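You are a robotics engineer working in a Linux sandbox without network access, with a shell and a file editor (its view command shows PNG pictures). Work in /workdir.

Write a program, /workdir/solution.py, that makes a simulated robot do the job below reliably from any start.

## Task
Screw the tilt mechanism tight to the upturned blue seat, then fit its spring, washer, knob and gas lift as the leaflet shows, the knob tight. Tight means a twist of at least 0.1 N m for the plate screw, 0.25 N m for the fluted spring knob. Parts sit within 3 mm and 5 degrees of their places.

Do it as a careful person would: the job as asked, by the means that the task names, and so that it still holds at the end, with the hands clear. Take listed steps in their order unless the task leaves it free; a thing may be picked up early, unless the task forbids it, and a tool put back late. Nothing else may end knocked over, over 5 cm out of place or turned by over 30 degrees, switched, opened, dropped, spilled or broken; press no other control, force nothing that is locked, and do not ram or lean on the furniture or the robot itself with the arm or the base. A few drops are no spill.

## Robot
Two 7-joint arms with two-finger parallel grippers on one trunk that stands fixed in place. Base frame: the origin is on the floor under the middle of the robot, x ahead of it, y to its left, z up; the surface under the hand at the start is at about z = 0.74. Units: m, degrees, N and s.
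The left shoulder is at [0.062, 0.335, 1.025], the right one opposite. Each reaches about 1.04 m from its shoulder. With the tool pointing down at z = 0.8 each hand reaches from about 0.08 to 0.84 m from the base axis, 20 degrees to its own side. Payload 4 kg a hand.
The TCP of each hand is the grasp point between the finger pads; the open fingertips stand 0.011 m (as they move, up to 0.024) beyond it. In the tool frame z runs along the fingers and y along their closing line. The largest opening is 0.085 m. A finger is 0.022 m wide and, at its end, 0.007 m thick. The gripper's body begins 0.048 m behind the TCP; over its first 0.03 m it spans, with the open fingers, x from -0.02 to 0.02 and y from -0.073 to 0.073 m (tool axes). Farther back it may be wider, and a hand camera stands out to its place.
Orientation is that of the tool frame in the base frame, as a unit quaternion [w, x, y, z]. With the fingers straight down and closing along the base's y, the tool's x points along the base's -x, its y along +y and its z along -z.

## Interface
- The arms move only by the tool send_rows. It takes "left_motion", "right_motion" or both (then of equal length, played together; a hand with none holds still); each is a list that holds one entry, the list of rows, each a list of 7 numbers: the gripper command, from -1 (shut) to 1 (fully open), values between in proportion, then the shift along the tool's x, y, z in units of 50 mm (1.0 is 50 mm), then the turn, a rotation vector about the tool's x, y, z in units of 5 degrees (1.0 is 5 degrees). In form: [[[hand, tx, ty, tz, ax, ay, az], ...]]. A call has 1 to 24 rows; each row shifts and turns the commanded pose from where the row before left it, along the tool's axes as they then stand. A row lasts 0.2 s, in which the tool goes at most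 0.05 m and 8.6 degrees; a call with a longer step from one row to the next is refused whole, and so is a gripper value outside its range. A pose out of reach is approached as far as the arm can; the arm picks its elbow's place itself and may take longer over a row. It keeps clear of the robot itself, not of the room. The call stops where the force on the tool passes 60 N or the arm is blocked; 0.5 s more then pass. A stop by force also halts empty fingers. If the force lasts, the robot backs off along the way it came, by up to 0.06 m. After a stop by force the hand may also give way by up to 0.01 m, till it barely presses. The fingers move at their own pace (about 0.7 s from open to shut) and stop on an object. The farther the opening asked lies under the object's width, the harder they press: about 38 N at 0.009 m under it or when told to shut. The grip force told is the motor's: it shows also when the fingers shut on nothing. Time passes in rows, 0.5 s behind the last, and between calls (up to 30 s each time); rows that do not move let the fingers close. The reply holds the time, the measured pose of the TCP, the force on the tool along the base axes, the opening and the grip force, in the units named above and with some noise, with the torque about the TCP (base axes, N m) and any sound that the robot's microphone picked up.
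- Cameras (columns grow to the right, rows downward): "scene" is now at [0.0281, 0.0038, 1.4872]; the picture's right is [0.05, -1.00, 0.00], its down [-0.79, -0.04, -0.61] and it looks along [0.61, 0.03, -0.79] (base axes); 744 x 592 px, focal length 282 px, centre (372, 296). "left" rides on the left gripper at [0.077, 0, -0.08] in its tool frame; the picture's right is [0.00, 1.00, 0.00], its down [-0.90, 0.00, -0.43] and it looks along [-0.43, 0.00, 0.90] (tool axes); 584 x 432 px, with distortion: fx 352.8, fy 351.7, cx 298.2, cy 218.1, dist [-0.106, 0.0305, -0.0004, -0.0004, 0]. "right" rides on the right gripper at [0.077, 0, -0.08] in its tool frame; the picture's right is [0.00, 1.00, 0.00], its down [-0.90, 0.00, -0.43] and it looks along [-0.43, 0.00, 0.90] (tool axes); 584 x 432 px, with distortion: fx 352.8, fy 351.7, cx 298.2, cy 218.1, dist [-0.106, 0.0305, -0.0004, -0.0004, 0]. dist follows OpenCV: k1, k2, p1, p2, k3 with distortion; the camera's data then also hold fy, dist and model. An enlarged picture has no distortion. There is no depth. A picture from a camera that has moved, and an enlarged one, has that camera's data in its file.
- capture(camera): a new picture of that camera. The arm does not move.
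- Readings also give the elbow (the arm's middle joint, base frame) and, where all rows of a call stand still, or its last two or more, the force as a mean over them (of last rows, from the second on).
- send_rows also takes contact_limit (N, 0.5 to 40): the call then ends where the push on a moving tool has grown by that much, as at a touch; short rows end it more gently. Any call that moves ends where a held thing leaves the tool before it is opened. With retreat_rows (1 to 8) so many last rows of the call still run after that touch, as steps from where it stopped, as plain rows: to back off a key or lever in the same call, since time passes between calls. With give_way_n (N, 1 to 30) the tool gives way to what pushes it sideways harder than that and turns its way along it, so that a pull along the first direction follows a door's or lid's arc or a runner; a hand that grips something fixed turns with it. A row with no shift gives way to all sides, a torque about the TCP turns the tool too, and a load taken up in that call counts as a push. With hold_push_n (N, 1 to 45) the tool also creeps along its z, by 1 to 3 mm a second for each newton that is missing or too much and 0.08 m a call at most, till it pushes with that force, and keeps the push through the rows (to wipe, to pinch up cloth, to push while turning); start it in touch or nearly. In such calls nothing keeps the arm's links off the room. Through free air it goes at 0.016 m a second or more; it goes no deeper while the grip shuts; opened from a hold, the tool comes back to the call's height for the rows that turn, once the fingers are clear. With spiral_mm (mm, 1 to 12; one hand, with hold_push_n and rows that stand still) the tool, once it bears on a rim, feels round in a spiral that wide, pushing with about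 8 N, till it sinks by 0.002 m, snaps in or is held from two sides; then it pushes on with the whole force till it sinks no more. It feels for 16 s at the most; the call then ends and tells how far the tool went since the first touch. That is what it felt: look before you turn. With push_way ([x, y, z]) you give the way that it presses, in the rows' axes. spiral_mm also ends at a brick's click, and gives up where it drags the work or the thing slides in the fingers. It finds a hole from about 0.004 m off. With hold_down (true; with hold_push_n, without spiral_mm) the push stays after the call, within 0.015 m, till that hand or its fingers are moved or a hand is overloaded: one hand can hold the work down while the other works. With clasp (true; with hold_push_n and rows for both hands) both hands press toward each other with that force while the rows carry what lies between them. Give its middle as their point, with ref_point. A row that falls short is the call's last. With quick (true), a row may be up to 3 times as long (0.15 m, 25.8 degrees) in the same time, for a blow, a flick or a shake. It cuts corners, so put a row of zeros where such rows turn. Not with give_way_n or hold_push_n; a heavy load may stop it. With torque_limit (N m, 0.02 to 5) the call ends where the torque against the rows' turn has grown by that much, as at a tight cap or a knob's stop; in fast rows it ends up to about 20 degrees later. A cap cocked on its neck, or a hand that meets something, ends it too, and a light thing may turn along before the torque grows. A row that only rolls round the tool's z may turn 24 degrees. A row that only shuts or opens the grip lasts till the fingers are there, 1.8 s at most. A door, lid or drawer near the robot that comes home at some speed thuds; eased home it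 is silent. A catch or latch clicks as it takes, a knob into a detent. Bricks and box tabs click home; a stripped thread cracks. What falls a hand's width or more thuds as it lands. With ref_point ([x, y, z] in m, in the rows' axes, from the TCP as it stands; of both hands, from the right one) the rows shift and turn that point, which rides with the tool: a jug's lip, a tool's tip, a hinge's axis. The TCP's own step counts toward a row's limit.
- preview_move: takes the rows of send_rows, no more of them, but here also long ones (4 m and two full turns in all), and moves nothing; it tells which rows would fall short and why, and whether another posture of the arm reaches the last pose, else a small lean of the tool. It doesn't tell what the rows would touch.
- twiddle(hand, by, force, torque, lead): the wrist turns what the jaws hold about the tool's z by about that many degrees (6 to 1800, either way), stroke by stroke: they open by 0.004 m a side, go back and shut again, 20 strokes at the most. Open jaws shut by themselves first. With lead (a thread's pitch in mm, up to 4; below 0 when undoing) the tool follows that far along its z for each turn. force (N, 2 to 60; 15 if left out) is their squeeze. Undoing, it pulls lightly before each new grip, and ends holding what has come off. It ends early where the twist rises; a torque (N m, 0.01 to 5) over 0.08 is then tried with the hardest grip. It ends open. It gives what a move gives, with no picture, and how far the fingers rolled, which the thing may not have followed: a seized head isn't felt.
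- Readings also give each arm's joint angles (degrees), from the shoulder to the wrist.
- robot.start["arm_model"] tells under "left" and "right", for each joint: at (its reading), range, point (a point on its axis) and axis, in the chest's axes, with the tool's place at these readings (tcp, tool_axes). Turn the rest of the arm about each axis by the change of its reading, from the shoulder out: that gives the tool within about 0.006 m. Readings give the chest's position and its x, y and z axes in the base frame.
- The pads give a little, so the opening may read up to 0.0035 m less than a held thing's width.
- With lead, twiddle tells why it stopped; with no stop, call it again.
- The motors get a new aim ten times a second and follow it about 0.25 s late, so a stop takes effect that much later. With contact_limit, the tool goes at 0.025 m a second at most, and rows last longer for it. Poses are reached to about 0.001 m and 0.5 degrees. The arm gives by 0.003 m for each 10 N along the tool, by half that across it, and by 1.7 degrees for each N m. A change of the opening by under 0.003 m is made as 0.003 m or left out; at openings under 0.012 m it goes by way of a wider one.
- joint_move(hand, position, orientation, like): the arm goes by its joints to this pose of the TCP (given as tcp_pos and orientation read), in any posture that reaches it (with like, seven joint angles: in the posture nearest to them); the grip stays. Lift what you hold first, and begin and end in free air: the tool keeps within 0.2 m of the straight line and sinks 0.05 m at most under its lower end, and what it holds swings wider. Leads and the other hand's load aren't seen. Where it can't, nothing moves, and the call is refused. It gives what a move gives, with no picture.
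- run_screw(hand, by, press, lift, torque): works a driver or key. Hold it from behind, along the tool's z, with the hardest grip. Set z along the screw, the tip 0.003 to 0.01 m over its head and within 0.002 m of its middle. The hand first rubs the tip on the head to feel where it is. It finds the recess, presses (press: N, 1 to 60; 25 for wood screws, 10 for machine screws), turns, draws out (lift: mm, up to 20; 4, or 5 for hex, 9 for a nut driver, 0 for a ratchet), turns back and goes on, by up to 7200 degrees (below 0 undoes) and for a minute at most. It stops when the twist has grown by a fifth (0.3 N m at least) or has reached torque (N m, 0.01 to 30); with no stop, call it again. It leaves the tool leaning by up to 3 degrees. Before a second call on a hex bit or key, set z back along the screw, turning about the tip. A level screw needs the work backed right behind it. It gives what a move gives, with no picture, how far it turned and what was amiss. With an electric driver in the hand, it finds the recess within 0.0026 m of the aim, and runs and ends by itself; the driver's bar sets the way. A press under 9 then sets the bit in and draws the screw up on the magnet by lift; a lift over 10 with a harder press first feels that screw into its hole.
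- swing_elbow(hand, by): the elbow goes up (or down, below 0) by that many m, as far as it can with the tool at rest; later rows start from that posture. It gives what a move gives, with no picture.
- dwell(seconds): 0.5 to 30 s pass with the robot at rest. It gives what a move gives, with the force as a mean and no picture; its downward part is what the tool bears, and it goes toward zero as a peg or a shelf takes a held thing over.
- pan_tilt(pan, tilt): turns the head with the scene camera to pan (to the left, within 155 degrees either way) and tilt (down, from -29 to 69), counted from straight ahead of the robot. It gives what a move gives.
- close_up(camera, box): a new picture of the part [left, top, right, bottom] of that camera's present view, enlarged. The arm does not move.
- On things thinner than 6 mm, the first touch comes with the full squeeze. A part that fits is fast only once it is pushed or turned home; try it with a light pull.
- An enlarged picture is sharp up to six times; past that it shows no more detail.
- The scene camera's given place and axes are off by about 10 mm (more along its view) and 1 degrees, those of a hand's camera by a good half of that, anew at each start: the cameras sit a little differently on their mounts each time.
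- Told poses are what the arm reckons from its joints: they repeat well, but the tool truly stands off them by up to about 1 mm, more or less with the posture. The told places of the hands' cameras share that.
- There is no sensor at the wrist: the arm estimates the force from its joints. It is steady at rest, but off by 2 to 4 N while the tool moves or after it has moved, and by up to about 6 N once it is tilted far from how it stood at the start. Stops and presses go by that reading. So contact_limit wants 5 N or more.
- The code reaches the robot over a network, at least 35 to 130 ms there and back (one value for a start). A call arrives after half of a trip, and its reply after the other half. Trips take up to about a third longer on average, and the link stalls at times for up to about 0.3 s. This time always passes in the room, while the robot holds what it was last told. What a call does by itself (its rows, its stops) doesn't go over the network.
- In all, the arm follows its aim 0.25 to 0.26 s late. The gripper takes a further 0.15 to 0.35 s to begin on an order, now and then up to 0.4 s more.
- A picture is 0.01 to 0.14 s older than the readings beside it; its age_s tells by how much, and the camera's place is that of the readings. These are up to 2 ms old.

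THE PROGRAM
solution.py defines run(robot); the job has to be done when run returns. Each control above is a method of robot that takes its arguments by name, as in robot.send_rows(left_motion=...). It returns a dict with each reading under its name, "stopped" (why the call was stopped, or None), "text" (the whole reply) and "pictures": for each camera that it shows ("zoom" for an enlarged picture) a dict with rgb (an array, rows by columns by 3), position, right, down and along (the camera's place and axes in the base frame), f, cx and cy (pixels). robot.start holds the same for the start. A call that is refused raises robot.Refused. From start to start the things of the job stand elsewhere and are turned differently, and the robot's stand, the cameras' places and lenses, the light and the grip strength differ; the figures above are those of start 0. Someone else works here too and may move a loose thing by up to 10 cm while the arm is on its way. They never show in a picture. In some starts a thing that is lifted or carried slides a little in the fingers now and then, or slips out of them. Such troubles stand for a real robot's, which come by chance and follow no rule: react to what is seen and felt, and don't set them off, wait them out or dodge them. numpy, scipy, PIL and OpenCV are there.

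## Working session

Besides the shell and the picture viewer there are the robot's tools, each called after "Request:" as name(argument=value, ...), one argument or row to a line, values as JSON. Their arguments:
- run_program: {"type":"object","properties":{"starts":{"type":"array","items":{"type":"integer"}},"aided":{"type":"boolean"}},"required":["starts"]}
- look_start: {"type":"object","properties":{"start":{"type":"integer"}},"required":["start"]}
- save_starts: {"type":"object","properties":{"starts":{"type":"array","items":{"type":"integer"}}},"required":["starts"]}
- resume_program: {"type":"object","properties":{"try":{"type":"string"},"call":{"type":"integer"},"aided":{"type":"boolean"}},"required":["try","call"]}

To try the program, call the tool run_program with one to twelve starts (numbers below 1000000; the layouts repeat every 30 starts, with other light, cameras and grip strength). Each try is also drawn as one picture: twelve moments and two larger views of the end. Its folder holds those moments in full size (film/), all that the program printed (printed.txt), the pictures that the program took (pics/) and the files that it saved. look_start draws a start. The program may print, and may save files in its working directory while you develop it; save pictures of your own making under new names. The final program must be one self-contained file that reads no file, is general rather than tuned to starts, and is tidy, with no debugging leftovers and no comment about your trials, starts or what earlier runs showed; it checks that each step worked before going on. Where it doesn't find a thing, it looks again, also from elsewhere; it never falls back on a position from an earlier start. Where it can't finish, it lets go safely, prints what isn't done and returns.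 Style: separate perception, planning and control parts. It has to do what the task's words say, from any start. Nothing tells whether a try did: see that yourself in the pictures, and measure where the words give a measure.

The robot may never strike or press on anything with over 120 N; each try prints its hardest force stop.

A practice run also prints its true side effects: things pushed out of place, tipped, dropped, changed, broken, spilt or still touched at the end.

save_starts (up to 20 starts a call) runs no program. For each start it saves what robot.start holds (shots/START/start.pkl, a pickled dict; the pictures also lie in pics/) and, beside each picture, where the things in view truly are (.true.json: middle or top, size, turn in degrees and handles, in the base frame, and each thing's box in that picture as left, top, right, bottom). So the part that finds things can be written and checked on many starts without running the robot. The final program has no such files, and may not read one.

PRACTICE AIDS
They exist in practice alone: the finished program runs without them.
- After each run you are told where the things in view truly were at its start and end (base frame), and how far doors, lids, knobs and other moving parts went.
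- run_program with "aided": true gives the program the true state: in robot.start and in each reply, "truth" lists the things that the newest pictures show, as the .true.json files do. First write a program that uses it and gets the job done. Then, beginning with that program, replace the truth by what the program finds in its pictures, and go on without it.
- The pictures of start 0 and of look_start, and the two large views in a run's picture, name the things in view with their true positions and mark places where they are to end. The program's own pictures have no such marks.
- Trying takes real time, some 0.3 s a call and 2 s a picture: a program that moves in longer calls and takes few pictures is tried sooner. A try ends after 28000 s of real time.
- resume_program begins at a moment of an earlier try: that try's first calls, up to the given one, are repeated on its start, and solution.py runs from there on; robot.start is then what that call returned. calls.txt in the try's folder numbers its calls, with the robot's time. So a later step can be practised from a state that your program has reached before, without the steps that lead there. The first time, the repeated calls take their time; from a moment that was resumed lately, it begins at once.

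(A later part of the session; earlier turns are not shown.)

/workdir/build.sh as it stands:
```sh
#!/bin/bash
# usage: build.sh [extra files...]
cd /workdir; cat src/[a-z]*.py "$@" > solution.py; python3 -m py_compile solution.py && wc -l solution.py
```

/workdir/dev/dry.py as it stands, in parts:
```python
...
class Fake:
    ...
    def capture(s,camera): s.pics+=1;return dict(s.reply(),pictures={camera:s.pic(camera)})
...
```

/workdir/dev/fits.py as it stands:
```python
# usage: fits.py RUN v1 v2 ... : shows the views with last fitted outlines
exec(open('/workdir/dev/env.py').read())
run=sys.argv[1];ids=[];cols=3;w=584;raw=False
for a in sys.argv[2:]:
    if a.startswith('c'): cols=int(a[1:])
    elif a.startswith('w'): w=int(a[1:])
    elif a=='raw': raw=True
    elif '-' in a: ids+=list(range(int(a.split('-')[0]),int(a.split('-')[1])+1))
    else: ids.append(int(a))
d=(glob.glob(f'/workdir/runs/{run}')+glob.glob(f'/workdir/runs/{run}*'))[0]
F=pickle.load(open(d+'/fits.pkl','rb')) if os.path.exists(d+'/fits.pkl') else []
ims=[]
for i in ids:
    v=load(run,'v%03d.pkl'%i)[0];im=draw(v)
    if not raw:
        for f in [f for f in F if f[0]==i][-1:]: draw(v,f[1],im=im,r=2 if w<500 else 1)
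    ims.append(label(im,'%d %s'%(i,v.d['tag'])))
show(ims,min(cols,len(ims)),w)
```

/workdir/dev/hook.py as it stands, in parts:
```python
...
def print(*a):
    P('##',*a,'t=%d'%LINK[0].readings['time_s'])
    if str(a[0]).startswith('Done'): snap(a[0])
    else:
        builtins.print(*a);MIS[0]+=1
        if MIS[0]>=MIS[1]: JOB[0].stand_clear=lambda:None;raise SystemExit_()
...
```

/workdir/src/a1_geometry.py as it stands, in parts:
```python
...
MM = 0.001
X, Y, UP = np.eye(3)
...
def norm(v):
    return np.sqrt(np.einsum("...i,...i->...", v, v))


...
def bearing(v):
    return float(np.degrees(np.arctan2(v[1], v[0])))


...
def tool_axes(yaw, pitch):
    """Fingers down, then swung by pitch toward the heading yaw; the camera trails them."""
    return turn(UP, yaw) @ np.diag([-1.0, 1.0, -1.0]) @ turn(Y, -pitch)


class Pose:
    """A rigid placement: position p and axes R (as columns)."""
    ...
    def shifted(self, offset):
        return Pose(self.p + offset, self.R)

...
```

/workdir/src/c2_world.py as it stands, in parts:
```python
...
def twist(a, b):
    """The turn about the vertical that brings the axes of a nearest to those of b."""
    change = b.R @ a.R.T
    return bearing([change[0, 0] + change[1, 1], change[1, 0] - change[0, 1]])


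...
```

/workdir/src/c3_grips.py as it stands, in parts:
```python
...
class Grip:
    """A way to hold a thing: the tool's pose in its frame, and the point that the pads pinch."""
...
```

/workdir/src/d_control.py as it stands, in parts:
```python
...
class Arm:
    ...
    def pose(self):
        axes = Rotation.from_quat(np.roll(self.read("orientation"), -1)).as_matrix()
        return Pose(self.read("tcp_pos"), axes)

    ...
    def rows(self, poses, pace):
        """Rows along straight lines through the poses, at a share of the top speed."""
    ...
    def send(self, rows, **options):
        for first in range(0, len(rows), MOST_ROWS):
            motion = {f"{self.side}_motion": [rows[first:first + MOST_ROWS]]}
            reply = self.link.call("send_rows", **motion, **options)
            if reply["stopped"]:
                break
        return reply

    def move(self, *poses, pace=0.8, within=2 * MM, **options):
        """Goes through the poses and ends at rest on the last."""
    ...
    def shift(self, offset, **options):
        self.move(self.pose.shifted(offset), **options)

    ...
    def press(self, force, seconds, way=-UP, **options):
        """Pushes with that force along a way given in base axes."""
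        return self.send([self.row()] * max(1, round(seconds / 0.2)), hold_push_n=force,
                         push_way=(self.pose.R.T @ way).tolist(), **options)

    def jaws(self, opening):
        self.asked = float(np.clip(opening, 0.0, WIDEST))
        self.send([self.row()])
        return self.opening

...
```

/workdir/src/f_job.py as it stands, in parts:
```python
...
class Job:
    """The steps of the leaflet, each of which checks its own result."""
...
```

View /workdir/pics/s.png

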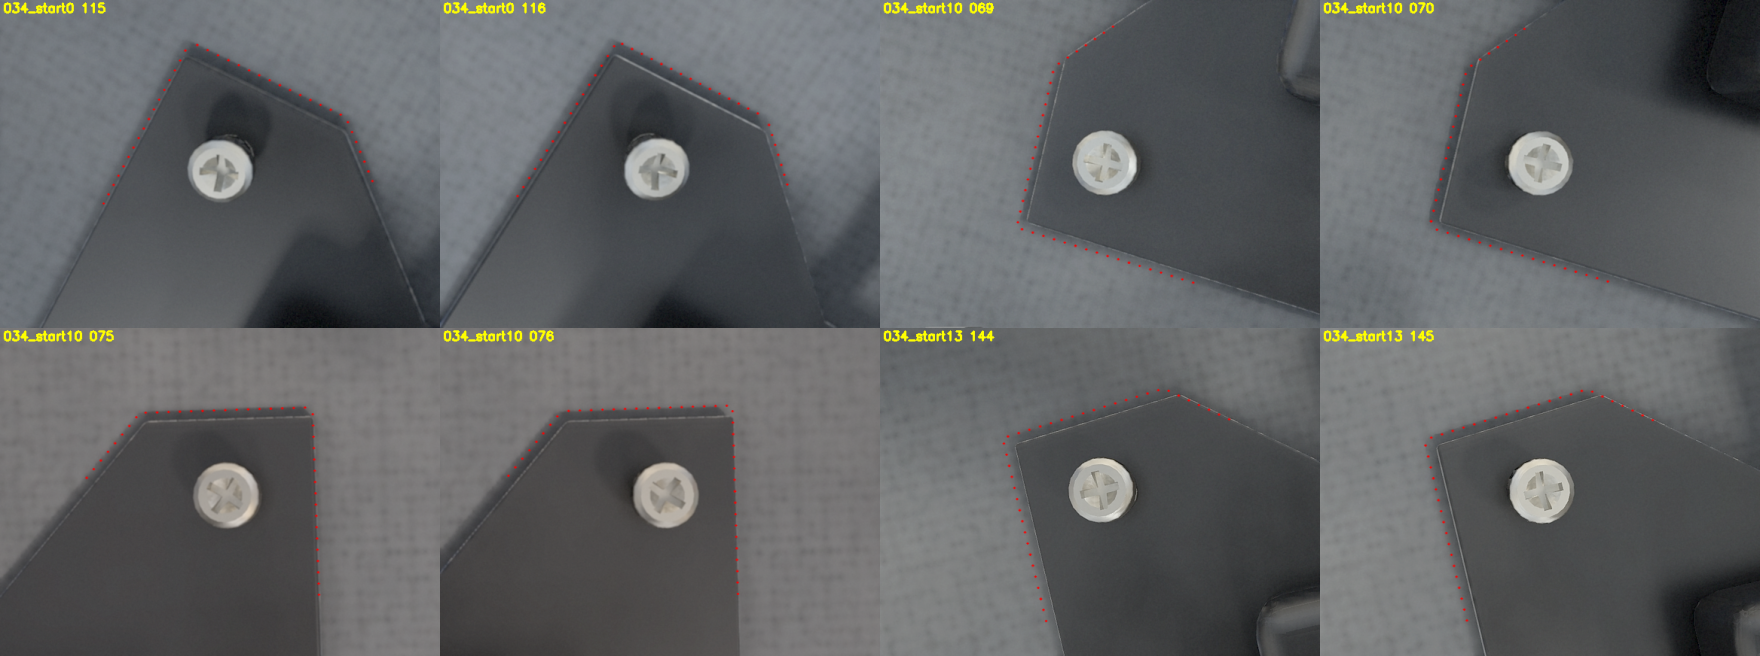

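```bash
cd /workdir && grep -n "^85[5-9]\|^86[0-6]" runs/034_start1/calls.txt | cut -c1-150; grep -c refused runs/034_start1/out.txt; cat > dev/x1.py <<'EOF'

def run(robot):
    job=Job(robot);w=job.workers['right'];a=w.arm
    def st():
        o=robot.capture(camera='right');print([(t['centre'],t['tilt']) for t in o['truth'] if t['name']=='plate screw' and t['centre'][2]>0.78],a.opening,a.force,[ (t['centre'],t['yaw']) for t in o['truth'] if 'tilt mech' in t['name']])
    st()
    hole=np.array([575.4,-125.7,0])*MM+[0,0,0.795+0.0096];off=np.array([-3.3,2.2,0])
    a.shift(0.03*UP);a.jaws(0.028)
    yaw=min((bearing(off)+90,bearing(off)-90,bearing(off)-270),key=lambda y:abs(twist(a.pose,Pose(R=tool_axes(y,0)))))
    g=Grip([0,0,0],tool_axes(yaw,0),3.0,11);tool=g.tool.shifted(hole)
    a.move(tool.shifted(0.03*UP));st()
    a.move(tool,pace=0.2,within=0.5*MM);st()
    a.jaws(0.0135);st()
    a.jaws(0.025);st()
    a.jaws(0.0);st()
    a.jaws(0.025);st()
    a.shift(0.03*UP);st()
EOF
./build.sh dev/x1.py
```

```text
855:855 968.2 s send_rows
856:856 969.4 s send_rows
857:857 970.8 s send_rows
858:858 972.3 s send_rows
859:859 972.5 s preview_move
860:860 972.5 s preview_move
861:861 973.5 s send_rows
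862:862 977.3 s send_rows
863:863 978.3 s send_rows
864:864 978.4 s close_up
865:865 979.8 s send_rows
866:866 979.8 s close_up
7
2536 solution.py
```

Request:
resume_program(
  try="034_start1",
  call=857,
  aided=true,
)

```text
start 1: the program ran to its end; ended at 986 s after 19 calls; force stops 0; side effects: none; picture: runs/036_start1/film.png
truly, at the start (base frame, m): blue task seat middle [0.648, -0.037, 0.767], turned -90.0 degrees; small tilt mechanism middle [0.608, 0.296, 0.798], turned -90.0 degrees; tilt spring middle [0.568, -0.301, 0.77], turned -90.0 degrees; spring washer middle [0.568, -0.421, 0.762], turned -90.0 degrees; short gas lift middle [0.753, 0.243, 0.871], turned -90.0 degrees; plate screw middle [0.513, -0.459, 0.753], turned -129.0 degrees; plate screw middle [0.597, -0.467, 0.749], turned -122.0 degrees; plate screw middle [0.466, -0.465, 0.744], turned -152.0 degrees; plate screw middle [0.528, -0.325, 0.753], turned -64.0 degrees; fluted spring knob middle [0.633, -0.361, 0.771], turned -90.0 degrees; electric cross screwdriver middle [0.756, -0.319, 0.899], turned -90.0 degrees; knob board middle [0.578, -0.361, 0.753], turned -90.0 degrees; cross screwdriver middle [0.757, -0.405, 0.841], turned -90.0 degrees; way bar (green end pushed in: it drives in; red: o middle [0.752, -0.319, 0.848], slid to 0.005 (shut -0.005, open 0.005)
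truly, at the end (base frame, m): blue task seat middle [0.647, -0.037, 0.767], turned -90.0 degrees; small tilt mechanism middle [0.687, -0.037, 0.844], turned -90.0 degrees; tilt spring middle [0.568, -0.301, 0.77], turned -90.0 degrees; spring washer middle [0.568, -0.421, 0.762], turned -90.0 degrees; short gas lift middle [0.753, 0.243, 0.871], turned -90.0 degrees; plate screw middle [0.575, -0.125, 0.795], turned -86.0 degrees; plate screw middle [0.528, -0.325, 0.753], turned -64.0 degrees; fluted spring knob middle [0.619, -0.334, 0.771], turned -90.0 degrees; knob board middle [0.578, -0.361, 0.753], turned -90.0 degrees; way bar (green end pushed in: it drives in; red: o middle [0.752, -0.319, 0.848], slid to 0.005 (shut -0.005, open 0.005); electric cross screwdriver middle [0.756, -0.319, 0.899], turned -90.0 degrees; tool block middle [0.757, -0.361, 0.775], turned -90.0 degrees; cross screwdriver middle [0.757, -0.405, 0.841], turned -90.0 degrees; seat leaflet middle [0.953, -0.036, 0.873], turned -90.0 degrees; mechanism board middle [0.638, 0.298, 0.764], turned -90.0 degrees
truly, parts that move: way bar (green end pushed in: it drives in; red: o slides from -5 (shut) to 5 (open) mm: 5 at the start, 5 to 5 on the way, 5 at the end; electric cross screwdriver shaft turns from 0 (shut) to 360 (open) degrees: -0.1 at the start, -0.1 to -0.1 on the way, -0.1 at the end
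[([0.574, -0.124, 0.795], 16)] 0.0208 [-1.1 -1.9 -1. ] [([0.687, -0.037, 0.844], -90.0)]
[([0.574, -0.124, 0.795], 16)] 0.0276 [-0.8  1.2 -0.1] [([0.687, -0.037, 0.844], -90.0)]
[([0.574, -0.124, 0.795], 16)] 0.0276 [ 0.5  2.  -1.4] [([0.687, -0.037, 0.844], -90.0)]
[([0.575, -0.125, 0.795], 0)] 0.0137 [ 0.5  2.1 -1.4] [([0.687, -0.037, 0.844], -90.0)]
[([0.575, -0.125, 0.795], 0)] 0.0248 [ 0.3  2.2 -1.4] [([0.687, -0.037, 0.844], -90.0)]
[([0.575, -0.125, 0.795], 0)] 0.0108 [ 1.2  1.9 -1.7] [([0.687, -0.037, 0.844], -90.0)]
[([0.575, -0.125, 0.795], 0)] 0.0252 [ 0.6  2.1 -1.9] [([0.687, -0.037, 0.844], -90.0)]
[([0.575, -0.125, 0.795], 0)] 0.0252 [ 1.5  0.7 -0.6] [([0.687, -0.037, 0.844], -90.0)]
```

```bash
cd /workdir && ./build.sh && diff -rq old/v034 src; grep -v "refused\|joint_move\|preview\|q 0.0" runs/034_start20/out.txt | cut -c1-170 | sed -n '/level electric driver v113/,$p' | grep -v "near find_hole\|near screw_h" | head -100
```

```text
2519 solution.py
Files old/v034/b1_view.py and src/b1_view.py differ
Files old/v034/b4_find.py and src/b4_find.py differ
939 level electric driver v113-114 [755.2 -330.3 746.0] 1.4 q 0.68 err [1.2 -0.3 -42.5] tilt 0/0
944  near take_standing v115-115 [-1.2 -0.4 0.6] q 0.69
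951  took electric driver op [45.3] off [-0.6 -0.1 0.1] F [-3.8  1.   3.3]
960 screw 0 [-12.8]
961  held electric driver v118-118 foot [0.2 0.6 0.2] turn 0.3 q 0.71 err [0.1 -0.5 -41.6] tilt 0/0
980   drive False seat [([0.648, -0.037, 0.767], -90.0)]
986 screw 0 [-16.3]
987  held electric driver v121-121 foot [-1.2 -0.2 -0.1] turn 0.5 q 0.67 err [-3.0 0.6 -40.8] tilt 0/1
998    send_rows None ['heard: click']
1000   drive True seat [([0.648, -0.037, 0.767], -90.0)]
1007 screw 0 [-16.5]
1015 screw 3 [-11.6]
1016  held electric driver v126-126 foot [-0.0 -0.1 -0.0] turn 0.0 q 0.63 err [-3.0 0.2 -41.1] tilt 1/1
1035   drive False seat [([0.648, -0.037, 0.767], -90.0)]
1041 screw 3 [-17.2]
1042  held electric driver v129-129 foot [-0.5 -0.4 0.1] turn 0.3 q 0.64 err [-3.2 -0.1 -40.7] tilt 1/2
1053   drive False seat [([0.648, -0.037, 0.767], -90.0)]
1060 screw 3 [-16.4]
1061  held electric driver v132-132 foot [0.1 0.1 -0.1] turn 0.1 q 0.63 err [-3.0 -0.6 -41.4] tilt 0/2
1074   drive False seat [([0.648, -0.037, 0.767], -90.0)]
1080 screw 3 [-16.7]
1081  held electric driver v135-135 foot [-0.7 -0.0 0.1] turn 0.3 q 0.66 err [-3.7 -0.4 -40.7] tilt 1/2
1092   drive False seat [([0.648, -0.037, 0.767], -90.0)]
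1104  flat v136-137 [-3.7 -0.2 0.0] 0.18 q 0.83
1114 screw 3 [-17.1]
1115  held electric driver v140-140 foot [-0.2 -0.1 -0.1] turn 0.1 q 0.63 err [-4.0 -0.3 -41.3] tilt 1/2
1124   drive False seat [([0.648, -0.037, 0.767], -90.0)]
1130 screw 3 [-16.5]
1131  held electric driver v143-143 foot [0.7 -0.2 0.0] turn 0.3 q 0.63 err [-3.5 -0.5 -41.0] tilt 1/2
1140    send_rows None ['heard: click']
1142   drive True seat [([0.648, -0.037, 0.767], -90.0)]
1148 screw 3 [-16.8]
1156 screw 1 [-11.6]
1157  held electric driver v148-148 foot [-0.7 -0.1 -0.1] turn 0.3 q 0.63 err [-3.6 -0.0 -41.0] tilt 1/2
1176   drive False seat [([0.648, -0.037, 0.767], -90.0)]
1182 screw 1 [-16.4]
1183  held electric driver v151-151 foot [-0.8 0.5 0.2] turn 0.4 q 0.66 err [-4.0 -0.3 -40.6] tilt 1/3
1195   drive False seat [([0.648, -0.037, 0.767], -90.0)]
1201 screw 1 [-16.7]
1202  held electric driver v154-154 foot [-0.3 -0.1 -0.0] turn 0.1 q 0.67 err [-3.8 0.2 -41.2] tilt 1/2
1212   drive False seat [([0.648, -0.037, 0.767], -90.0)]
1220 screw 1 [-16.5]
1221  held electric driver v157-157 foot [0.4 0.0 0.0] turn 0.1 q 0.64 err [-3.5 0.1 -40.4] tilt 1/3
1230    send_rows None ['heard: click']
1232   drive True seat [([0.648, -0.037, 0.767], -90.0)]
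1239 screw 1 [-16.4]
1246 screw 2 [-11.5]
1247  held electric driver v162-162 foot [-0.8 -0.1 0.1] turn 0.4 q 0.65 err [-3.8 0.2 -41.6] tilt 2/3
1263   drive False seat [([0.648, -0.037, 0.767], -90.0)]
1270 screw 2 [-14.4]
1271  held electric driver v165-165 foot [0.3 -0.6 0.5] turn 0.3 q 0.65 err [-4.8 -0.1 -41.4] tilt 2/3
1284   drive False seat [([0.648, -0.037, 0.767], -90.0)]
1291 screw 2 [-15.7]
1292  held electric driver v168-168 foot [-2.8 -0.1 5.0] turn 1.3 q 0.61 err [-4.4 0.2 -41.1] tilt 3/3
1298 ## Mishap: the right arm fell short by 10 mm. t=1580
1307 screw 2 [-15.5]
1308  held electric driver v171-171 foot [-4.5 -0.4 34.3] turn 4.1 q 0.40 err [-6.6 0.4 -39.4] tilt 7/3
1326   drive False seat [([0.648, -0.037, 0.767], -90.0)]
1336  flat v172-173 [-2.8 -2.0 0.0] 0.05 q 0.84
1347 screw 2 [-16.3]
1348  held electric driver v176-176 foot [6.8 0.4 82.5] turn 32.6 q 0.28 err [-56.0 0.5 -11.4] tilt 39/98
1348 ## Mishap: the right arm finds no way. t=1650
1352  near: no views
1352  near: no views
1352 screw 2 None
1362 screw 2 [-16.1]
1375 Traceback (most recent call last):
  File "solution.py", line 2494, in run
    steps[0][1]()
    ~~~~~~~~~~~^^
  File "solution.py", line 2410, in fasten_mechanism
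    self.insist(self.drive_screw, index, times=3)
    ~~~~~~~~~~~^^^^^^^^^^^^^^^^^^^^^^^^^^^^^^^^^^
  File "solution.py", line 2032, in insist
    return step(*arguments)
  File "solution.py", line 2395, in drive_screw
    worker.check_load()
    ~~~~~~~~~~~~~~~~~^^
  File "solution.py", line 1842, in check_load
    pose, merit = find_held(view, kind, pose, self.grip.pivot)
                  ~~~~~~~~~^^^^^^^^^^^^^^^^^^^^^^^^^^^^^^^^^^^
  File "solution.py", line 2556, in wrapped
    r=f(*a,**k)
  File "solution.py", line 1036, in find_held
    results.append((fitted, evidence([view], kind.outline, fitted, 0.2 * cell)[0] - doubt))
                            ~~~~~~~~^^^^^^^^^^^^^^^^^^^^^^^^^^^^^^^^^^^^^^^^^^
  File "solution.py", line 833, in evidence
    width = view.pixels(blur, view.middle_of(lines[:, :3]))
                              ~~~~~~~~~~~~~~^^^^^^^^^^^^^^
  File "solution.py", line 330, in middle_of
    shown = self.shows(points)
  File "solution.py", line 326, in shows
    return self.inside(self.project(points))
           ~~~~~~~~~~~^^^^^^^^^^^^^^^^^^^^^^
  File "solution.py", line 323, in inside
    return sample(self.free, uv) > 0
           ~~~~~~^^^^^^^^^^^^^^^
  File "solution.py", line 270, in sample
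    values = cv2.remap(image, padded.reshape(-1, 1024, 2), None, cv2.INTER_LINEAR,
                       borderMode=cv2.BORDER_REPLICATE)
```

```bash
cd /workdir && cat dev/j2.py; awk '$1>=1010 && $1<=1075' runs/034_start20/trace.txt | cut -c1-150 | head -50
```

```text
exec(open('/workdir/dev/env.py').read())
ST=pickle.load(open('/workdir/shots/0/start.pkl','rb'));ch=Pose(ST['chest position'],np.array(ST['chest axes']).T)
Kn=Kinematics(ST['arm_model']['right'],ch)
print(np.degrees(Kn.low).round(),np.degrees(Kn.high).round(),Kn.hand_length)
I=lambda q:' '.join('%4d'%x for x in np.degrees(q))
rows=[]
for s in (0,3):
    for q0,q,q1,t,text in pickle.load(open(f'/workdir/runs/035_start{s}/jm.pkl','rb')):
        Q=q0+np.linspace(0,1,41)[:,None]*(q-q0);p=Kn.forward(Q)[0];d=p[-1]-p[0]
        u=np.clip((p-p[0])@d/(d@d+1e-9),0,1);off=norm(p-p[0]-u[:,None]*d).max();sink=min(p[0,2],p[-1,2])-p[:,2].min()
        rows.append((q1 is None,off,sink,q0,q,q1,t,text))
R=[r for r in rows if r[0]];A=[r for r in rows if not r[0]]
print(len(R),len(A))
for r in R: print('REF off %.2f sink %.3f |'%r[1:3],I(r[3]),'|',I(r[4]))
easy=[r for r in A if r[1]<0.2 and r[2]<0.05];print('accepted easy',len(easy),'mean t %.1f'%np.mean([r[6] for r in easy]),'max posture diff',max(np.degrees(np.abs(r[5]-r[4]).max()) for r in easy))
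for r in [r for r in A if not(r[1]<0.2 and r[2]<0.05)][:14]: print('OK  off %.2f sink %.3f t %.0f |'%(r[1],r[2],r[6]),I(r[3]),'|',I(r[4]),'| diff %d'%np.degrees(np.abs(r[5]-r[4]).max()))
print(len(A)-len(easy),[l for l in A[0][7].split('\n') if not l.startswith(('left_','right_','chest','head','time'))][:4])
1010 1217.3 send_rows r 3  [632.6 29.9 1018.1] F [-0.7, 0.7, -0.8] T [-0.11, 0.23, -0.39] op [41.8] 
1011 1219.2 send_rows r 7  [530.9 -106.1 1019.8] F [-0.4, 1.0, -0.4] T [-0.16, 0.21, -0.36] op [41.8] 
1012 1220.6 send_rows r 4  [531.6 -104.6 959.0] F [-0.9, 0.6, 0.0] T [-0.05, 0.22, -0.3] op [41.8] 
1014 1221.8 send_rows r 3  [532.3 -145.8 958.9] F [-1.0, 2.4, 0.4] T [-0.27, 0.22, -0.47] op [41.8] 
1018 1223.5 send_rows r 3  [572.3 -125.2 955.7] F [-1.3, 0.7, 0.3] T [-0.08, 0.22, -0.31] op [41.8] 
1019 1224.5 send_rows r 2  [572.6 -123.9 946.4] F [-1.5, 2.1, 1.7] T [-0.27, 0.29, -0.36] op [41.8] 
1020 1225.5 send_rows r 2  [571.8 -124.9 946.9] F [-1.3, 1.6, 1.3] T [-0.16, 0.33, -0.3] op [41.8] 
1021 1226.6 send_rows r 2  [572.1 -125.0 945.8] F [-2.2, 1.2, 0.7] T [-0.12, 0.25, -0.27] op [41.8] 
1022 1228.3 send_rows r 6 {'contact_limit': 5} [571.7 -125.3 942.8] F [-2.1, 0.0, 0.9] T [-0.18, 0.25, -0.28] op [41.8] stopped in row 6 (right hand):
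1023 1230.9 send_rows r 10 {'hold_push_n': 10} [571.9 -125.1 942.7] F [-3.4, -0.2, 6.7] T [-0.25, 0.49, -0.31] op [41.8] 
1024 1233.4 send_rows r 10 {'hold_push_n': 10} [571.7 -124.7 941.1] F [-2.3, -1.3, 6.4] T [-0.52, 0.58, -0.38] op [41.8] 
1025 1236.0 send_rows r 10 {'hold_push_n': 10} [571.6 -125.3 940.1] F [-2.1, -1.0, 5.6] T [-0.14, 0.26, -0.25] op [41.8] 
1026 1238.6 send_rows r 10 {'hold_push_n': 10} [571.7 -125.3 939.4] F [-1.8, -0.4, 6.5] T [-0.16, 0.37, -0.28] op [41.8] 
1027 1241.1 send_rows r 10 {'hold_push_n': 10} [571.8 -125.2 938.7] F [-2.0, -0.3, 6.6] T [-0.13, 0.41, -0.29] op [41.8] 
1028 1243.7 send_rows r 10 {'hold_push_n': 10} [571.8 -125.4 938.0] F [-2.3, 0.4, 6.2] T [-0.26, 0.42, -0.25] op [41.8] 
1029 1246.2 send_rows r 10 {'hold_push_n': 10} [571.7 -125.2 937.3] F [-1.8, 1.0, 6.5] T [-0.4, 0.26, -0.36] op [41.8] 
1030 1248.8 send_rows r 10 {'hold_push_n': 10} [571.2 -125.0 936.5] F [-2.5, 0.6, 5.6] T [-0.29, 0.24, -0.17] op [41.8] 
1031 1251.4 send_rows r 10 {'hold_push_n': 10} [571.9 -124.9 936.6] F [-3.2, 0.5, 6.5] T [-0.32, 0.38, -0.14] op [41.8] 
1032 1253.9 send_rows r 10 {'hold_push_n': 10} [571.9 -124.8 936.6] F [-3.7, -0.4, 8.8] T [-0.29, 0.54, 0.1] op [41.8] 
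1033 1256.5 send_rows r 10 {'hold_push_n': 10} [571.9 -124.7 936.6] F [-3.5, 0.0, 8.4] T [-0.43, 0.52, -0.09] op [41.8] 
1034 1257.7 send_rows r 3  [572.4 -125.5 940.6] F [-1.9, 0.8, 0.1] T [-0.11, 0.12, -0.39] op [41.8] 
1035 1259.0 send_rows r 4  [572.9 -124.6 960.2] F [-2.3, 0.0, -1.6] T [-0.03, -0.02, -0.27] op [41.8] 
1038 1260.3 send_rows r 3  [532.2 -105.8 959.9] F [-1.0, 1.2, 1.0] T [-0.28, 0.31, -0.33] op [41.8] 
1040 1261.6 send_rows r 3  [533.2 -145.2 959.2] F [-1.7, 3.6, 0.4] T [-0.44, 0.17, -0.64] op [41.8] 
1044 1263.4 send_rows r 3  [572.6 -125.2 949.6] F [-2.5, 1.1, 1.0] T [-0.13, 0.13, -0.41] op [41.8] 
1045 1264.3 send_rows r 2  [572.9 -123.9 941.2] F [-1.3, 1.3, 0.9] T [-0.16, 0.21, -0.24] op [41.8] 
1046 1265.3 send_rows r 2  [573.2 -125.1 940.5] F [-1.6, 2.3, 0.7] T [-0.25, 0.15, -0.31] op [41.8] 
1047 1266.3 send_rows r 2  [572.1 -123.7 940.7] F [-1.1, 1.7, 0.9] T [-0.2, 0.29, -0.3] op [41.8] 
1048 1267.9 send_rows r 6 {'contact_limit': 5} [572.9 -124.1 939.6] F [-1.5, 2.1, 1.7] T [-0.26, 0.21, -0.33] op [41.8] stopped in row 5 (right hand):
1049 1270.4 send_rows r 10 {'hold_push_n': 10} [572.8 -123.7 939.6] F [-0.9, 2.1, 7.4] T [-0.26, 0.17, -0.35] op [41.8] 
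1050 1273.0 send_rows r 10 {'hold_push_n': 10} [572.4 -124.0 939.6] F [-0.4, 2.1, 6.3] T [-0.27, 0.2, -0.32] op [41.8] 
1051 1275.6 send_rows r 10 {'hold_push_n': 10} [572.4 -123.7 939.6] F [-1.0, 2.0, 7.7] T [-0.25, 0.18, -0.3] op [41.8] 
1052 1276.7 send_rows r 3  [572.3 -124.8 943.9] F [-1.8, 0.9, -0.3] T [-0.11, 0.1, -0.36] op [41.8] 
1053 1278.1 send_rows r 4  [572.7 -124.0 964.0] F [-0.2, 1.0, -1.2] T [-0.18, 0.11, -0.43] op [41.8] 
1056 1279.4 send_rows r 3  [532.9 -105.8 953.6] F [-0.3, 2.1, 1.1] T [-0.21, 0.45, -0.38] op [41.8] 
1057 1280.4 send_rows r 2  [533.6 -104.4 954.5] F [-0.3, 2.5, 1.0] T [-0.28, 0.43, -0.47] op [41.8] 
1059 1281.6 send_rows r 3  [533.3 -145.6 953.6] F [-0.6, 2.1, -0.4] T [-0.17, 0.23, -0.46] op [41.8] 
1063 1283.5 send_rows r 3  [573.1 -123.9 950.5] F [-2.6, -0.3, -0.5] T [-0.09, -0.1, -0.26] op [41.8] 
1064 1284.5 send_rows r 2  [572.1 -125.5 950.7] F [-1.3, -0.2, -0.6] T [-0.05, 0.08, -0.19] op [41.8] 
1065 1285.5 send_rows r 2  [572.4 -124.8 940.7] F [-0.4, 0.8, 1.5] T [0.0, 0.37, -0.28] op [41.8] 
1066 1286.5 send_rows r 2  [572.8 -125.0 941.4] F [-1.9, 1.5, 1.0] T [-0.09, 0.18, -0.38] op [41.8] 
1067 1287.4 send_rows r 2  [573.0 -125.0 941.3] F [-1.2, 0.5, 1.7] T [0.02, 0.28, -0.37] op [41.8] 
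1068 1289.1 send_rows r 6 {'contact_limit': 5} [572.5 -124.6 939.1] F [-1.3, 0.8, 1.9] T [-0.11, 0.32, -0.35] op [41.8] stopped in row 5 (right hand):
1069 1291.7 send_rows r 10 {'hold_push_n': 10} [571.7 -125.0 936.7] F [-3.7, 0.6, 7.2] T [-0.3, 0.59, -0.24] op [41.8] 
1070 1294.2 send_rows r 10 {'hold_push_n': 10} [571.5 -125.1 936.7] F [-2.9, 1.1, 6.5] T [-0.36, 0.48, -0.26] op [41.8] 
1071 1296.8 send_rows r 10 {'hold_push_n': 10} [571.9 -125.1 936.7] F [-2.9, 1.3, 6.3] T [-0.3, 0.46, -0.2] op [41.8] 
1072 1299.3 send_rows r 10 {'hold_push_n': 10} [571.9 -125.0 936.7] F [-2.8, 1.2, 6.8] T [-0.37, 0.52, -0.22] op [41.8] 
1073 1300.5 send_rows r 3  [572.5 -125.4 941.8] F [-2.3, 0.8, -0.5] T [-0.13, 0.02, -0.37] op [41.8] 
1074 1301.9 send_rows r 4  [572.3 -125.3 961.3] F [-2.0, 0.2, -1.0] T [0.01, 0.01, -0.29] op [41.8] 
```

```bash
cd /workdir && grep "^102[0-4] " runs/034_start20/calls.txt; grep -h "drive True\|drive False" runs/034_start*/out.txt | awk '{print $3}' | sort | uniq -c; awk '$1>=700' runs/034_start22/trace.txt | grep -B1 -A1 hold_push | cut -c1-140 | head -24; cat > dev/x1.py <<'EOF'

def run(robot):
    job=Job(robot);w=job.workers['right'];a=w.arm;a.asked=0.028
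    def st(tag,r):
        o=robot.capture(camera='right');print(tag,(a.pose.p*1e3).round(1),a.force,a.opening,[l for l in r['text'].split('\n') if 'heard' in l],[(t['centre'][2],t['yaw']) for t in o['truth'] if t['name']=='plate screw' and norm(np.array(t['centre'][:2])-a.pose.p[:2])<0.02],[(t['tilt'],t['centre']) for t in o['truth'] if t['name'].startswith('electric cross screwdriver')][:1])
    for k in range(9): st(k,a.press(15,2))
    r=a.send(a.rows([a.pose.shifted(0.008*UP)],0.2));st('up',r)
EOF
./build.sh dev/x1.py
```

```text
1020 1263.4 s send_rows
1021 1264.3 s send_rows
1022 1265.3 s send_rows
1023 1266.3 s send_rows
1024 1267.9 s send_rows
     16 False
     26 True
876 1085.1 send_rows r 6 {'contact_limit': 5} [695.9 119.0 943.3] F [-0.5, -1.1, -1.8] T [0.24, -0.02, -0.01] op [42.9] stopped in row 6 (ri
877 1087.7 send_rows r 10 {'hold_push_n': 10} [695.1 118.7 939.7] F [-1.8, -0.7, 4.8] T [0.3, -0.04, 0.04] op [42.0] 
878 1090.2 send_rows r 10 {'hold_push_n': 10} [695.2 118.9 937.3] F [-1.9, 0.0, 5.5] T [0.26, -0.03, -0.05] op [42.0] 
879 1092.8 send_rows r 10 {'hold_push_n': 10} [695.5 118.6 935.7] F [-2.6, -1.2, 7.0] T [0.08, 0.13, 0.38] op [42.0] 
880 1094.0 send_rows r 3  [695.6 118.6 935.6] F [-1.4, -0.2, 1.9] T [0.41, -0.13, -0.02] op [42.0] 
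--
900 1110.2 send_rows r 6 {'contact_limit': 5} [571.0 -54.4 941.6] F [-1.2, 0.5, -1.2] T [0.11, -0.08, 0.06] op [42.0] 
901 1112.8 send_rows r 10 {'hold_push_n': 10} [570.9 -54.1 939.9] F [-1.1, 0.2, 5.2] T [0.15, 0.11, 0.0] op [42.0] 
902 1115.3 send_rows r 10 {'hold_push_n': 10} [570.8 -54.2 937.8] F [-1.8, -0.1, 5.5] T [0.11, 0.02, 0.07] op [42.0] 
903 1117.9 send_rows r 10 {'hold_push_n': 10} [571.0 -54.0 935.4] F [-1.7, -0.6, 5.5] T [0.13, 0.05, 0.13] op [42.0] 
904 1120.5 send_rows r 10 {'hold_push_n': 10} [571.1 -54.0 935.4] F [-1.8, -1.0, 6.1] T [0.13, -0.21, 0.46] op [42.0] 
905 1121.7 send_rows r 3  [570.5 -54.8 935.2] F [1.6, -1.3, -0.5] T [0.39, -0.22, 0.11] op [42.0] 
--
927 1139.4 send_rows r 6 {'contact_limit': 5} [714.7 -54.9 941.7] F [0.1, -0.3, 0.5] T [0.24, -0.16, 0.2] op [42.0] 
928 1141.9 send_rows r 10 {'hold_push_n': 10} [714.7 -54.2 940.1] F [-0.8, -0.6, 6.1] T [0.25, -0.03, 0.06] op [42.0] 
929 1144.5 send_rows r 10 {'hold_push_n': 10} [715.0 -54.2 938.5] F [-0.1, -1.3, 6.1] T [0.31, 0.08, 0.24] op [42.0] 
930 1147.1 send_rows r 10 {'hold_push_n': 10} [714.8 -54.3 936.9] F [-1.1, -1.0, 6.1] T [0.11, -0.07, 0.07] op [42.0] 
931 1149.7 send_rows r 10 {'hold_push_n': 10} [714.8 -54.2 935.6] F [-0.6, -0.8, 6.9] T [0.08, 0.0, 0.49] op [42.0] 
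932 1150.9 send_rows r 3  [714.3 -55.0 935.4] F [1.3, 0.2, 1.2] T [0.16, -0.03, -0.01] op [42.0] 
--
953 1168.3 send_rows r 6 {'contact_limit': 5} [594.2 120.7 943.7] F [-0.1, 0.8, -1.1] T [0.09, -0.21, -0.07] op [42.0] stopped in row 6 (rig
954 1170.8 send_rows r 10 {'hold_push_n': 10} [594.2 120.9 942.5] F [-1.9, 0.1, 6.1] T [-0.16, -0.08, -0.03] op [42.0] 
955 1173.4 send_rows r 10 {'hold_push_n': 10} [594.2 120.9 940.6] F [-2.0, -0.2, 6.5] T [0.01, 0.06, -0.01] op [42.0] 
956 1176.0 send_rows r 10 {'hold_push_n': 10} [594.2 120.8 939.2] F [-1.6, -0.3, 5.9] T [-0.08, 0.19, 0.01] op [42.0] 
2526 solution.py
```

Request:
resume_program(
  try="034_start20",
  call=1022,
  aided=true,
)

```text
start 20: the program crashed; ended at 1268 s after 2 calls; force stops 0; side effects: seat drivers power is still touched; picture: runs/037_start20/film.png
truly, at the start (base frame, m): blue task seat middle [0.648, -0.037, 0.767], turned -90.0 degrees; small tilt mechanism middle [0.608, 0.296, 0.798], turned -90.0 degrees; tilt spring middle [0.568, -0.301, 0.77], turned -90.0 degrees; spring washer middle [0.568, -0.421, 0.762], turned -90.0 degrees; short gas lift middle [0.753, 0.243, 0.871], turned -90.0 degrees; plate screw middle [0.525, -0.32, 0.753], turned 107.0 degrees; plate screw middle [0.602, -0.474, 0.752], turned -99.0 degrees; plate screw middle [0.645, -0.451, 0.753], turned -47.0 degrees; plate screw middle [0.514, -0.474, 0.752], turned -4.0 degrees; fluted spring knob middle [0.633, -0.361, 0.771], turned -90.0 degrees; mechanism board middle [0.638, 0.298, 0.764], turned -90.0 degrees
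truly, at the end (base frame, m): blue task seat middle [0.648, -0.037, 0.767], turned -90.0 degrees; small tilt mechanism middle [0.688, -0.037, 0.844], turned -90.0 degrees; tilt spring middle [0.568, -0.301, 0.77], turned -90.0 degrees; spring washer middle [0.568, -0.421, 0.762], turned -90.0 degrees; short gas lift middle [0.753, 0.243, 0.871], turned -90.0 degrees; plate screw middle [0.72, -0.125, 0.795], turned 91.0 degrees; plate screw middle [0.576, -0.125, 0.79], turned 167.0 degrees; fluted spring knob middle [0.633, -0.361, 0.771], turned -90.0 degrees; electric cross screwdriver middle [0.58, -0.124, 0.952], turned -89.0 degrees; way bar (green end pushed in: it drives in; red: o middle [0.574, -0.125, 0.902], slid to 0.005 (shut -0.005, open 0.005); electric cross screwdriver shaft middle [0.577, -0.125, 0.848], turned to -4070.7 degrees (shut 0.0, open 360.0); knob board middle [0.578, -0.361, 0.753], turned -90.0 degrees; tool block middle [0.757, -0.372, 0.775], turned -88.0 degrees; cross screwdriver middle [0.758, -0.416, 0.841], turned -88.0 degrees; seat leaflet middle [0.953, -0.036, 0.873], turned -90.0 degrees
truly, parts that move: way bar (green end pushed in: it drives in; red: o slides from -5 (shut) to 5 (open) mm: 5 at the start, 5 to 5 on the way, 5 at the end; electric cross screwdriver shaft turns from 0 (shut) to 360 (open) degrees: -0.1 at the start, -4070.7 to -0.1 on the way, -4070.7 at the end
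Traceback (most recent call last):
  File "solution.py", line 2525, in run
    for k in range(9): st(k,a.press(15,2))
                       ~~^^^^^^^^^^^^^^^^^
  File "solution.py", line 2524, in st
    o=robot.capture(camera='right');print(tag,(a.pose.p*1e3).round(1),a.force,a.opening,[l for l in r['text'].split('\n') if 'heard' in l],[(t['centre'][2],t['yaw']) for t in o['truth'] if t['name']=='plate screw' and norm(np.array(t['centre'][:2])-a.pose.p[:2])<0.02],[(t['tilt'],t['centre']) for t in o['truth'] if t['name'].startswith('electric cross screwdriver')][:1])
                                                                                                                                                                                                                                                                               ~^^^^^^^^
KeyError: 'tilt'
```

```bash
cd /workdir && grep "^99[7-9] " runs/034_start20/calls.txt; sed -i "s/t\['tilt'\]/t.get('tilt')/; s/t\['yaw'\]/t.get('yaw')/" dev/x1.py && ./build.sh dev/x1.py
```

```text
997 1226.6 s send_rows
998 1228.3 s send_rows
999 1230.9 s send_rows
2526 solution.py
```

Request:
resume_program(
  try="034_start20",
  call=998,
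  aided=true,
)

```text
start 20: the program ran to its end; ended at 1252 s after 20 calls; force stops 0; side effects: seat drivers power is still touched; picture: runs/038_start20/film.png
truly, at the start (base frame, m): blue task seat middle [0.648, -0.037, 0.767], turned -90.0 degrees; small tilt mechanism middle [0.608, 0.296, 0.798], turned -90.0 degrees; tilt spring middle [0.568, -0.301, 0.77], turned -90.0 degrees; spring washer middle [0.568, -0.421, 0.762], turned -90.0 degrees; short gas lift middle [0.753, 0.243, 0.871], turned -90.0 degrees; plate screw middle [0.525, -0.32, 0.753], turned 107.0 degrees; plate screw middle [0.602, -0.474, 0.752], turned -99.0 degrees; plate screw middle [0.645, -0.451, 0.753], turned -47.0 degrees; plate screw middle [0.514, -0.474, 0.752], turned -4.0 degrees; fluted spring knob middle [0.633, -0.361, 0.771], turned -90.0 degrees; mechanism board middle [0.638, 0.298, 0.764], turned -90.0 degrees
truly, at the end (base frame, m): blue task seat middle [0.648, -0.037, 0.767], turned -90.0 degrees; small tilt mechanism middle [0.688, -0.037, 0.844], turned -90.0 degrees; tilt spring middle [0.568, -0.301, 0.77], turned -90.0 degrees; spring washer middle [0.568, -0.421, 0.762], turned -90.0 degrees; short gas lift middle [0.753, 0.243, 0.871], turned -90.0 degrees; plate screw middle [0.576, -0.125, 0.79], turned 152.0 degrees; fluted spring knob middle [0.633, -0.361, 0.771], turned -90.0 degrees; electric cross screwdriver middle [0.581, -0.125, 0.952], turned -89.0 degrees; way bar (green end pushed in: it drives in; red: o middle [0.574, -0.125, 0.902], slid to 0.005 (shut -0.005, open 0.005); electric cross screwdriver shaft middle [0.577, -0.125, 0.848], turned to -3994.7 degrees (shut 0.0, open 360.0); knob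 board middle [0.578, -0.361, 0.753], turned -90.0 degrees; tool block middle [0.757, -0.372, 0.775], turned -88.0 degrees; cross screwdriver middle [0.758, -0.416, 0.841], turned -88.0 degrees; seat leaflet middle [0.953, -0.036, 0.873], turned -90.0 degrees
truly, parts that move: way bar (green end pushed in: it drives in; red: o slides from -5 (shut) to 5 (open) mm: 5 at the start, 5 to 5 on the way, 5 at the end; electric cross screwdriver shaft turns from 0 (shut) to 360 (open) degrees: -0.1 at the start, -3994.7 to -0.1 on the way, -3994.7 at the end
0 [ 572.1 -124.6  938.7] [-4.5 -1.4  9.8] 0.0418 [] [(0.792, 66.0)] [(1, [0.58, -0.125, 0.954])]
1 [ 572.5 -124.3  936.1] [-5.  -1.9 12. ] 0.0418 ['heard: click'] [(0.79, 152.0)] [(2, [0.58, -0.124, 0.952])]
2 [ 572.4 -124.1  935.9] [-5.3 -2.  14. ] 0.0418 [] [(0.79, 152.0)] [(2, [0.58, -0.124, 0.952])]
3 [ 572.7 -124.1  935.8] [-3.4 -1.5 11.6] 0.0418 [] [(0.79, 152.0)] [(2, [0.581, -0.124, 0.952])]
4 [ 572.9 -124.3  935.8] [-3.3 -1.5 10.9] 0.0418 [] [(0.79, 152.0)] [(2, [0.581, -0.124, 0.952])]
5 [ 573.4 -124.5  935.7] [-3.6 -1.3 12.7] 0.0418 [] [(0.79, 152.0)] [(2, [0.581, -0.124, 0.952])]
6 [ 573.5 -124.5  935.7] [-3.7 -1.4 12.3] 0.0418 [] [(0.79, 152.0)] [(2, [0.581, -0.124, 0.952])]
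7 [ 573.5 -124.5  935.7] [-3.9 -1.4 12.5] 0.0418 [] [(0.79, 152.0)] [(2, [0.581, -0.124, 0.952])]
8 [ 573.5 -124.4  935.7] [-3.5 -1.3 11.9] 0.0418 [] [(0.79, 152.0)] [(2, [0.581, -0.124, 0.952])]
up [ 573.6 -124.9  935.7] [-0.4 -0.3 -0.9] 0.0418 [] [(0.79, 152.0)] [(2, [0.581, -0.125, 0.952])]
```

```bash
cd /workdir && ./build.sh; awk '$1>=1271 && $1<=1326' runs/034_start20/trace.txt | cut -c1-140; grep "^129[0-9]\|^130" runs/034_start20/out.txt | cut -c1-200; python3 dev/fits.py 034_start20 163-171 c5 w350
```

```text
2519 solution.py
1273 1551.0 send_rows r 3  [593.9 50.4 951.5] F [-3.9, 1.4, -0.2] T [-0.07, -0.08, -0.43] op [41.8] 
1274 1552.0 send_rows r 2  [593.5 50.7 941.8] F [-3.4, 0.8, 0.7] T [-0.17, 0.03, -0.13] op [41.8] 
1275 1552.9 send_rows r 2  [593.9 49.8 942.7] F [-2.7, 0.9, -0.1] T [-0.16, 0.01, -0.24] op [41.8] 
1276 1553.9 send_rows r 2  [593.7 50.2 942.6] F [-3.0, 0.8, -0.8] T [-0.03, -0.1, -0.31] op [41.8] 
1277 1555.7 send_rows r 6 {'contact_limit': 5} [593.5 50.0 938.7] F [-1.8, 1.3, 2.5] T [0.0, 0.2, -0.38] op [41.8] stopped in row 6 (right h
1278 1558.3 send_rows r 10 {'hold_push_n': 10} [593.5 49.9 938.3] F [-1.9, 0.8, 6.8] T [-0.06, 0.18, -0.38] op [41.8] 
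1279 1560.8 send_rows r 10 {'hold_push_n': 10} [593.3 50.3 937.4] F [-1.5, 1.1, 7.0] T [-0.03, 0.12, -0.38] op [41.8] 
1280 1563.4 send_rows r 10 {'hold_push_n': 10} [593.2 50.2 937.1] F [-1.7, 1.1, 7.2] T [-0.04, 0.14, -0.39] op [41.8] 
1281 1566.0 send_rows r 10 {'hold_push_n': 10} [593.2 50.2 937.1] F [-1.6, 1.0, 7.3] T [-0.03, 0.13, -0.38] op [41.8] 
1282 1568.5 send_rows r 10 {'hold_push_n': 10} [593.2 50.2 937.1] F [-1.6, 1.2, 7.2] T [-0.03, 0.12, -0.4] op [41.8] 
1283 1569.7 send_rows r 3  [592.5 50.1 941.0] F [-1.3, 1.3, 0.0] T [-0.13, 0.18, -0.42] op [41.8] 
1284 1571.0 send_rows r 4  [593.2 49.7 961.5] F [-0.4, 1.1, -0.8] T [-0.11, 0.16, -0.36] op [41.8] 
1287 1572.4 send_rows r 3  [554.0 70.3 957.5] F [0.4, 0.9, -0.8] T [-0.11, 0.2, -0.38] op [41.8] 
1288 1573.4 send_rows r 2  [554.3 70.1 957.9] F [-1.1, 1.5, -0.8] T [-0.16, 0.14, -0.34] op [41.8] 
1290 1574.6 send_rows r 3  [552.7 29.3 957.3] F [0.1, 1.0, -0.5] T [-0.07, 0.25, -0.36] op [41.8] 
1294 1576.4 send_rows r 3  [597.0 50.0 954.2] F [-1.6, 1.9, 0.0] T [-0.14, 0.06, -0.52] op [41.8] 
1295 1577.4 send_rows r 2  [596.3 50.6 935.3] F [-0.6, 1.6, 2.6] T [0.03, 0.21, -0.44] op [41.8] 
1296 1578.3 send_rows r 2  [597.3 50.8 935.1] F [-3.0, 0.0, 13.7] T [-0.17, -0.05, -0.37] op [41.8] 
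1297 1579.3 send_rows r 2  [597.0 50.5 935.0] F [-3.7, -1.5, 24.4] T [-0.44, -0.17, -0.34] op [41.8] 
1298 1580.2 send_rows r 2  [598.1 49.8 935.0] F [-3.3, -1.1, 33.0] T [-0.47, -0.48, -0.46] op [41.8] 
1299 1581.5 send_rows r 3  [597.9 48.5 935.1] F [-0.6, 0.5, 11.3] T [-0.23, -0.46, -0.38] op [41.8] 
1300 1582.7 send_rows r 3  [595.3 50.8 945.4] F [-2.4, 2.6, -0.8] T [-0.15, -0.13, -0.56] op [41.8] 
1301 1583.6 send_rows r 2  [598.4 49.8 955.3] F [-2.2, 2.0, -0.5] T [-0.21, -0.03, -0.43] op [41.8] 
1304 1585.0 send_rows r 3  [553.6 69.5 955.8] F [-0.6, -0.1, -0.8] T [0.12, 0.1, -0.19] op [41.8] 
1306 1586.2 send_rows r 3  [553.8 29.4 956.5] F [0.8, 2.1, 0.4] T [-0.12, 0.38, -0.41] op [41.8] 
1310 1588.2 send_rows r 4  [605.9 50.6 937.2] F [-2.2, 0.6, 0.8] T [-0.07, 0.17, -0.3] op [41.8] 
1311 1589.6 send_rows r 4  [608.0 53.9 868.7] F [0.2, 2.6, 4.7] T [-0.2, 0.82, -0.47] op [41.8] 
1312 1590.7 send_rows r 2  [601.8 47.2 847.2] F [-0.8, 0.8, 2.9] T [-0.12, 0.68, -0.38] op [41.8] 
1313 1591.7 send_rows r 2  [605.8 50.2 856.8] F [-1.8, 1.2, 0.0] T [-0.11, 0.28, -0.45] op [41.8] 
1314 1592.6 send_rows r 2  [605.1 51.0 848.3] F [-1.1, 1.3, -0.2] T [-0.07, 0.42, -0.54] op [41.8] 
1315 1593.6 send_rows r 2  [605.3 49.7 848.6] F [-0.9, 1.1, -0.7] T [-0.04, 0.37, -0.51] op [41.8] 
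1316 1594.6 send_rows r 2  [605.5 50.5 848.1] F [-0.9, 1.0, -0.8] T [0.01, 0.39, -0.51] op [41.8] 
1317 1596.3 send_rows r 6 {'contact_limit': 5} [605.7 50.8 841.7] F [-1.1, 1.5, 1.2] T [-0.08, 0.47, -0.54] op [41.8] 
1318 1598.9 send_rows r 10 {'hold_push_n': 10} [604.2 51.4 836.6] F [-3.5, 0.6, 6.6] T [-0.18, 0.33, -0.5] op [41.8] 
1319 1601.5 send_rows r 10 {'hold_push_n': 10} [603.6 51.4 836.3] F [-3.1, 1.6, 6.8] T [-0.16, 0.34, -0.44] op [41.8] 
1320 1604.0 send_rows r 10 {'hold_push_n': 10} [603.2 51.4 835.8] F [-3.9, 1.4, 6.3] T [-0.16, 0.36, -0.47] op [41.8] 
1321 1606.6 send_rows r 10 {'hold_push_n': 10} [603.3 51.6 835.3] F [-5.7, -0.1, 7.7] T [-0.23, 0.31, -0.57] op [41.8] 
1322 1609.2 send_rows r 10 {'hold_push_n': 10} [603.1 51.6 835.2] F [-4.6, 1.5, 6.2] T [-0.18, 0.31, -0.51] op [41.8] 
1323 1611.7 send_rows r 10 {'hold_push_n': 10} [602.9 51.6 835.0] F [-5.0, 1.3, 7.2] T [-0.22, 0.29, -0.52] op [41.8] 
1324 1614.3 send_rows r 10 {'hold_push_n': 10} [602.9 51.6 834.8] F [-6.3, 0.9, 6.7] T [-0.19, 0.3, -0.55] op [41.8] 
1325 1615.5 send_rows r 3  [602.1 50.8 836.2] F [-5.1, 1.6, 0.6] T [-0.23, 0.61, -0.65] op [41.8] 
1326 1616.8 send_rows r 4  [605.6 50.4 858.3] F [-0.2, 2.5, -1.8] T [-0.24, 0.27, -0.55] op [41.8] 
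1291  near find_hole v166-167 [1.5 0.7 -0.0] q 0.78
1291  near screw_height v166-167 [-0.6 -1.4 -3.7] q 0.71
1291 screw 2 [-15.7]
1292  held electric driver v168-168 foot [-2.8 -0.1 5.0] turn 1.3 q 0.61 err [-4.4 0.2 -41.1] tilt 3/3
1298 ## Mishap: the right arm fell short by 10 mm. t=1580
1307  near find_hole v169-170 [2.9 2.3 0.0] q 0.79
1307  near screw_height v169-170 [-0.8 -2.7 -3.5] q 0.69
1307 screw 2 [-15.5]
1308  held electric driver v171-171 foot [-4.5 -0.4 34.3] turn 4.1 q 0.40 err [-6.6 0.4 -39.4] tilt 7/3
```

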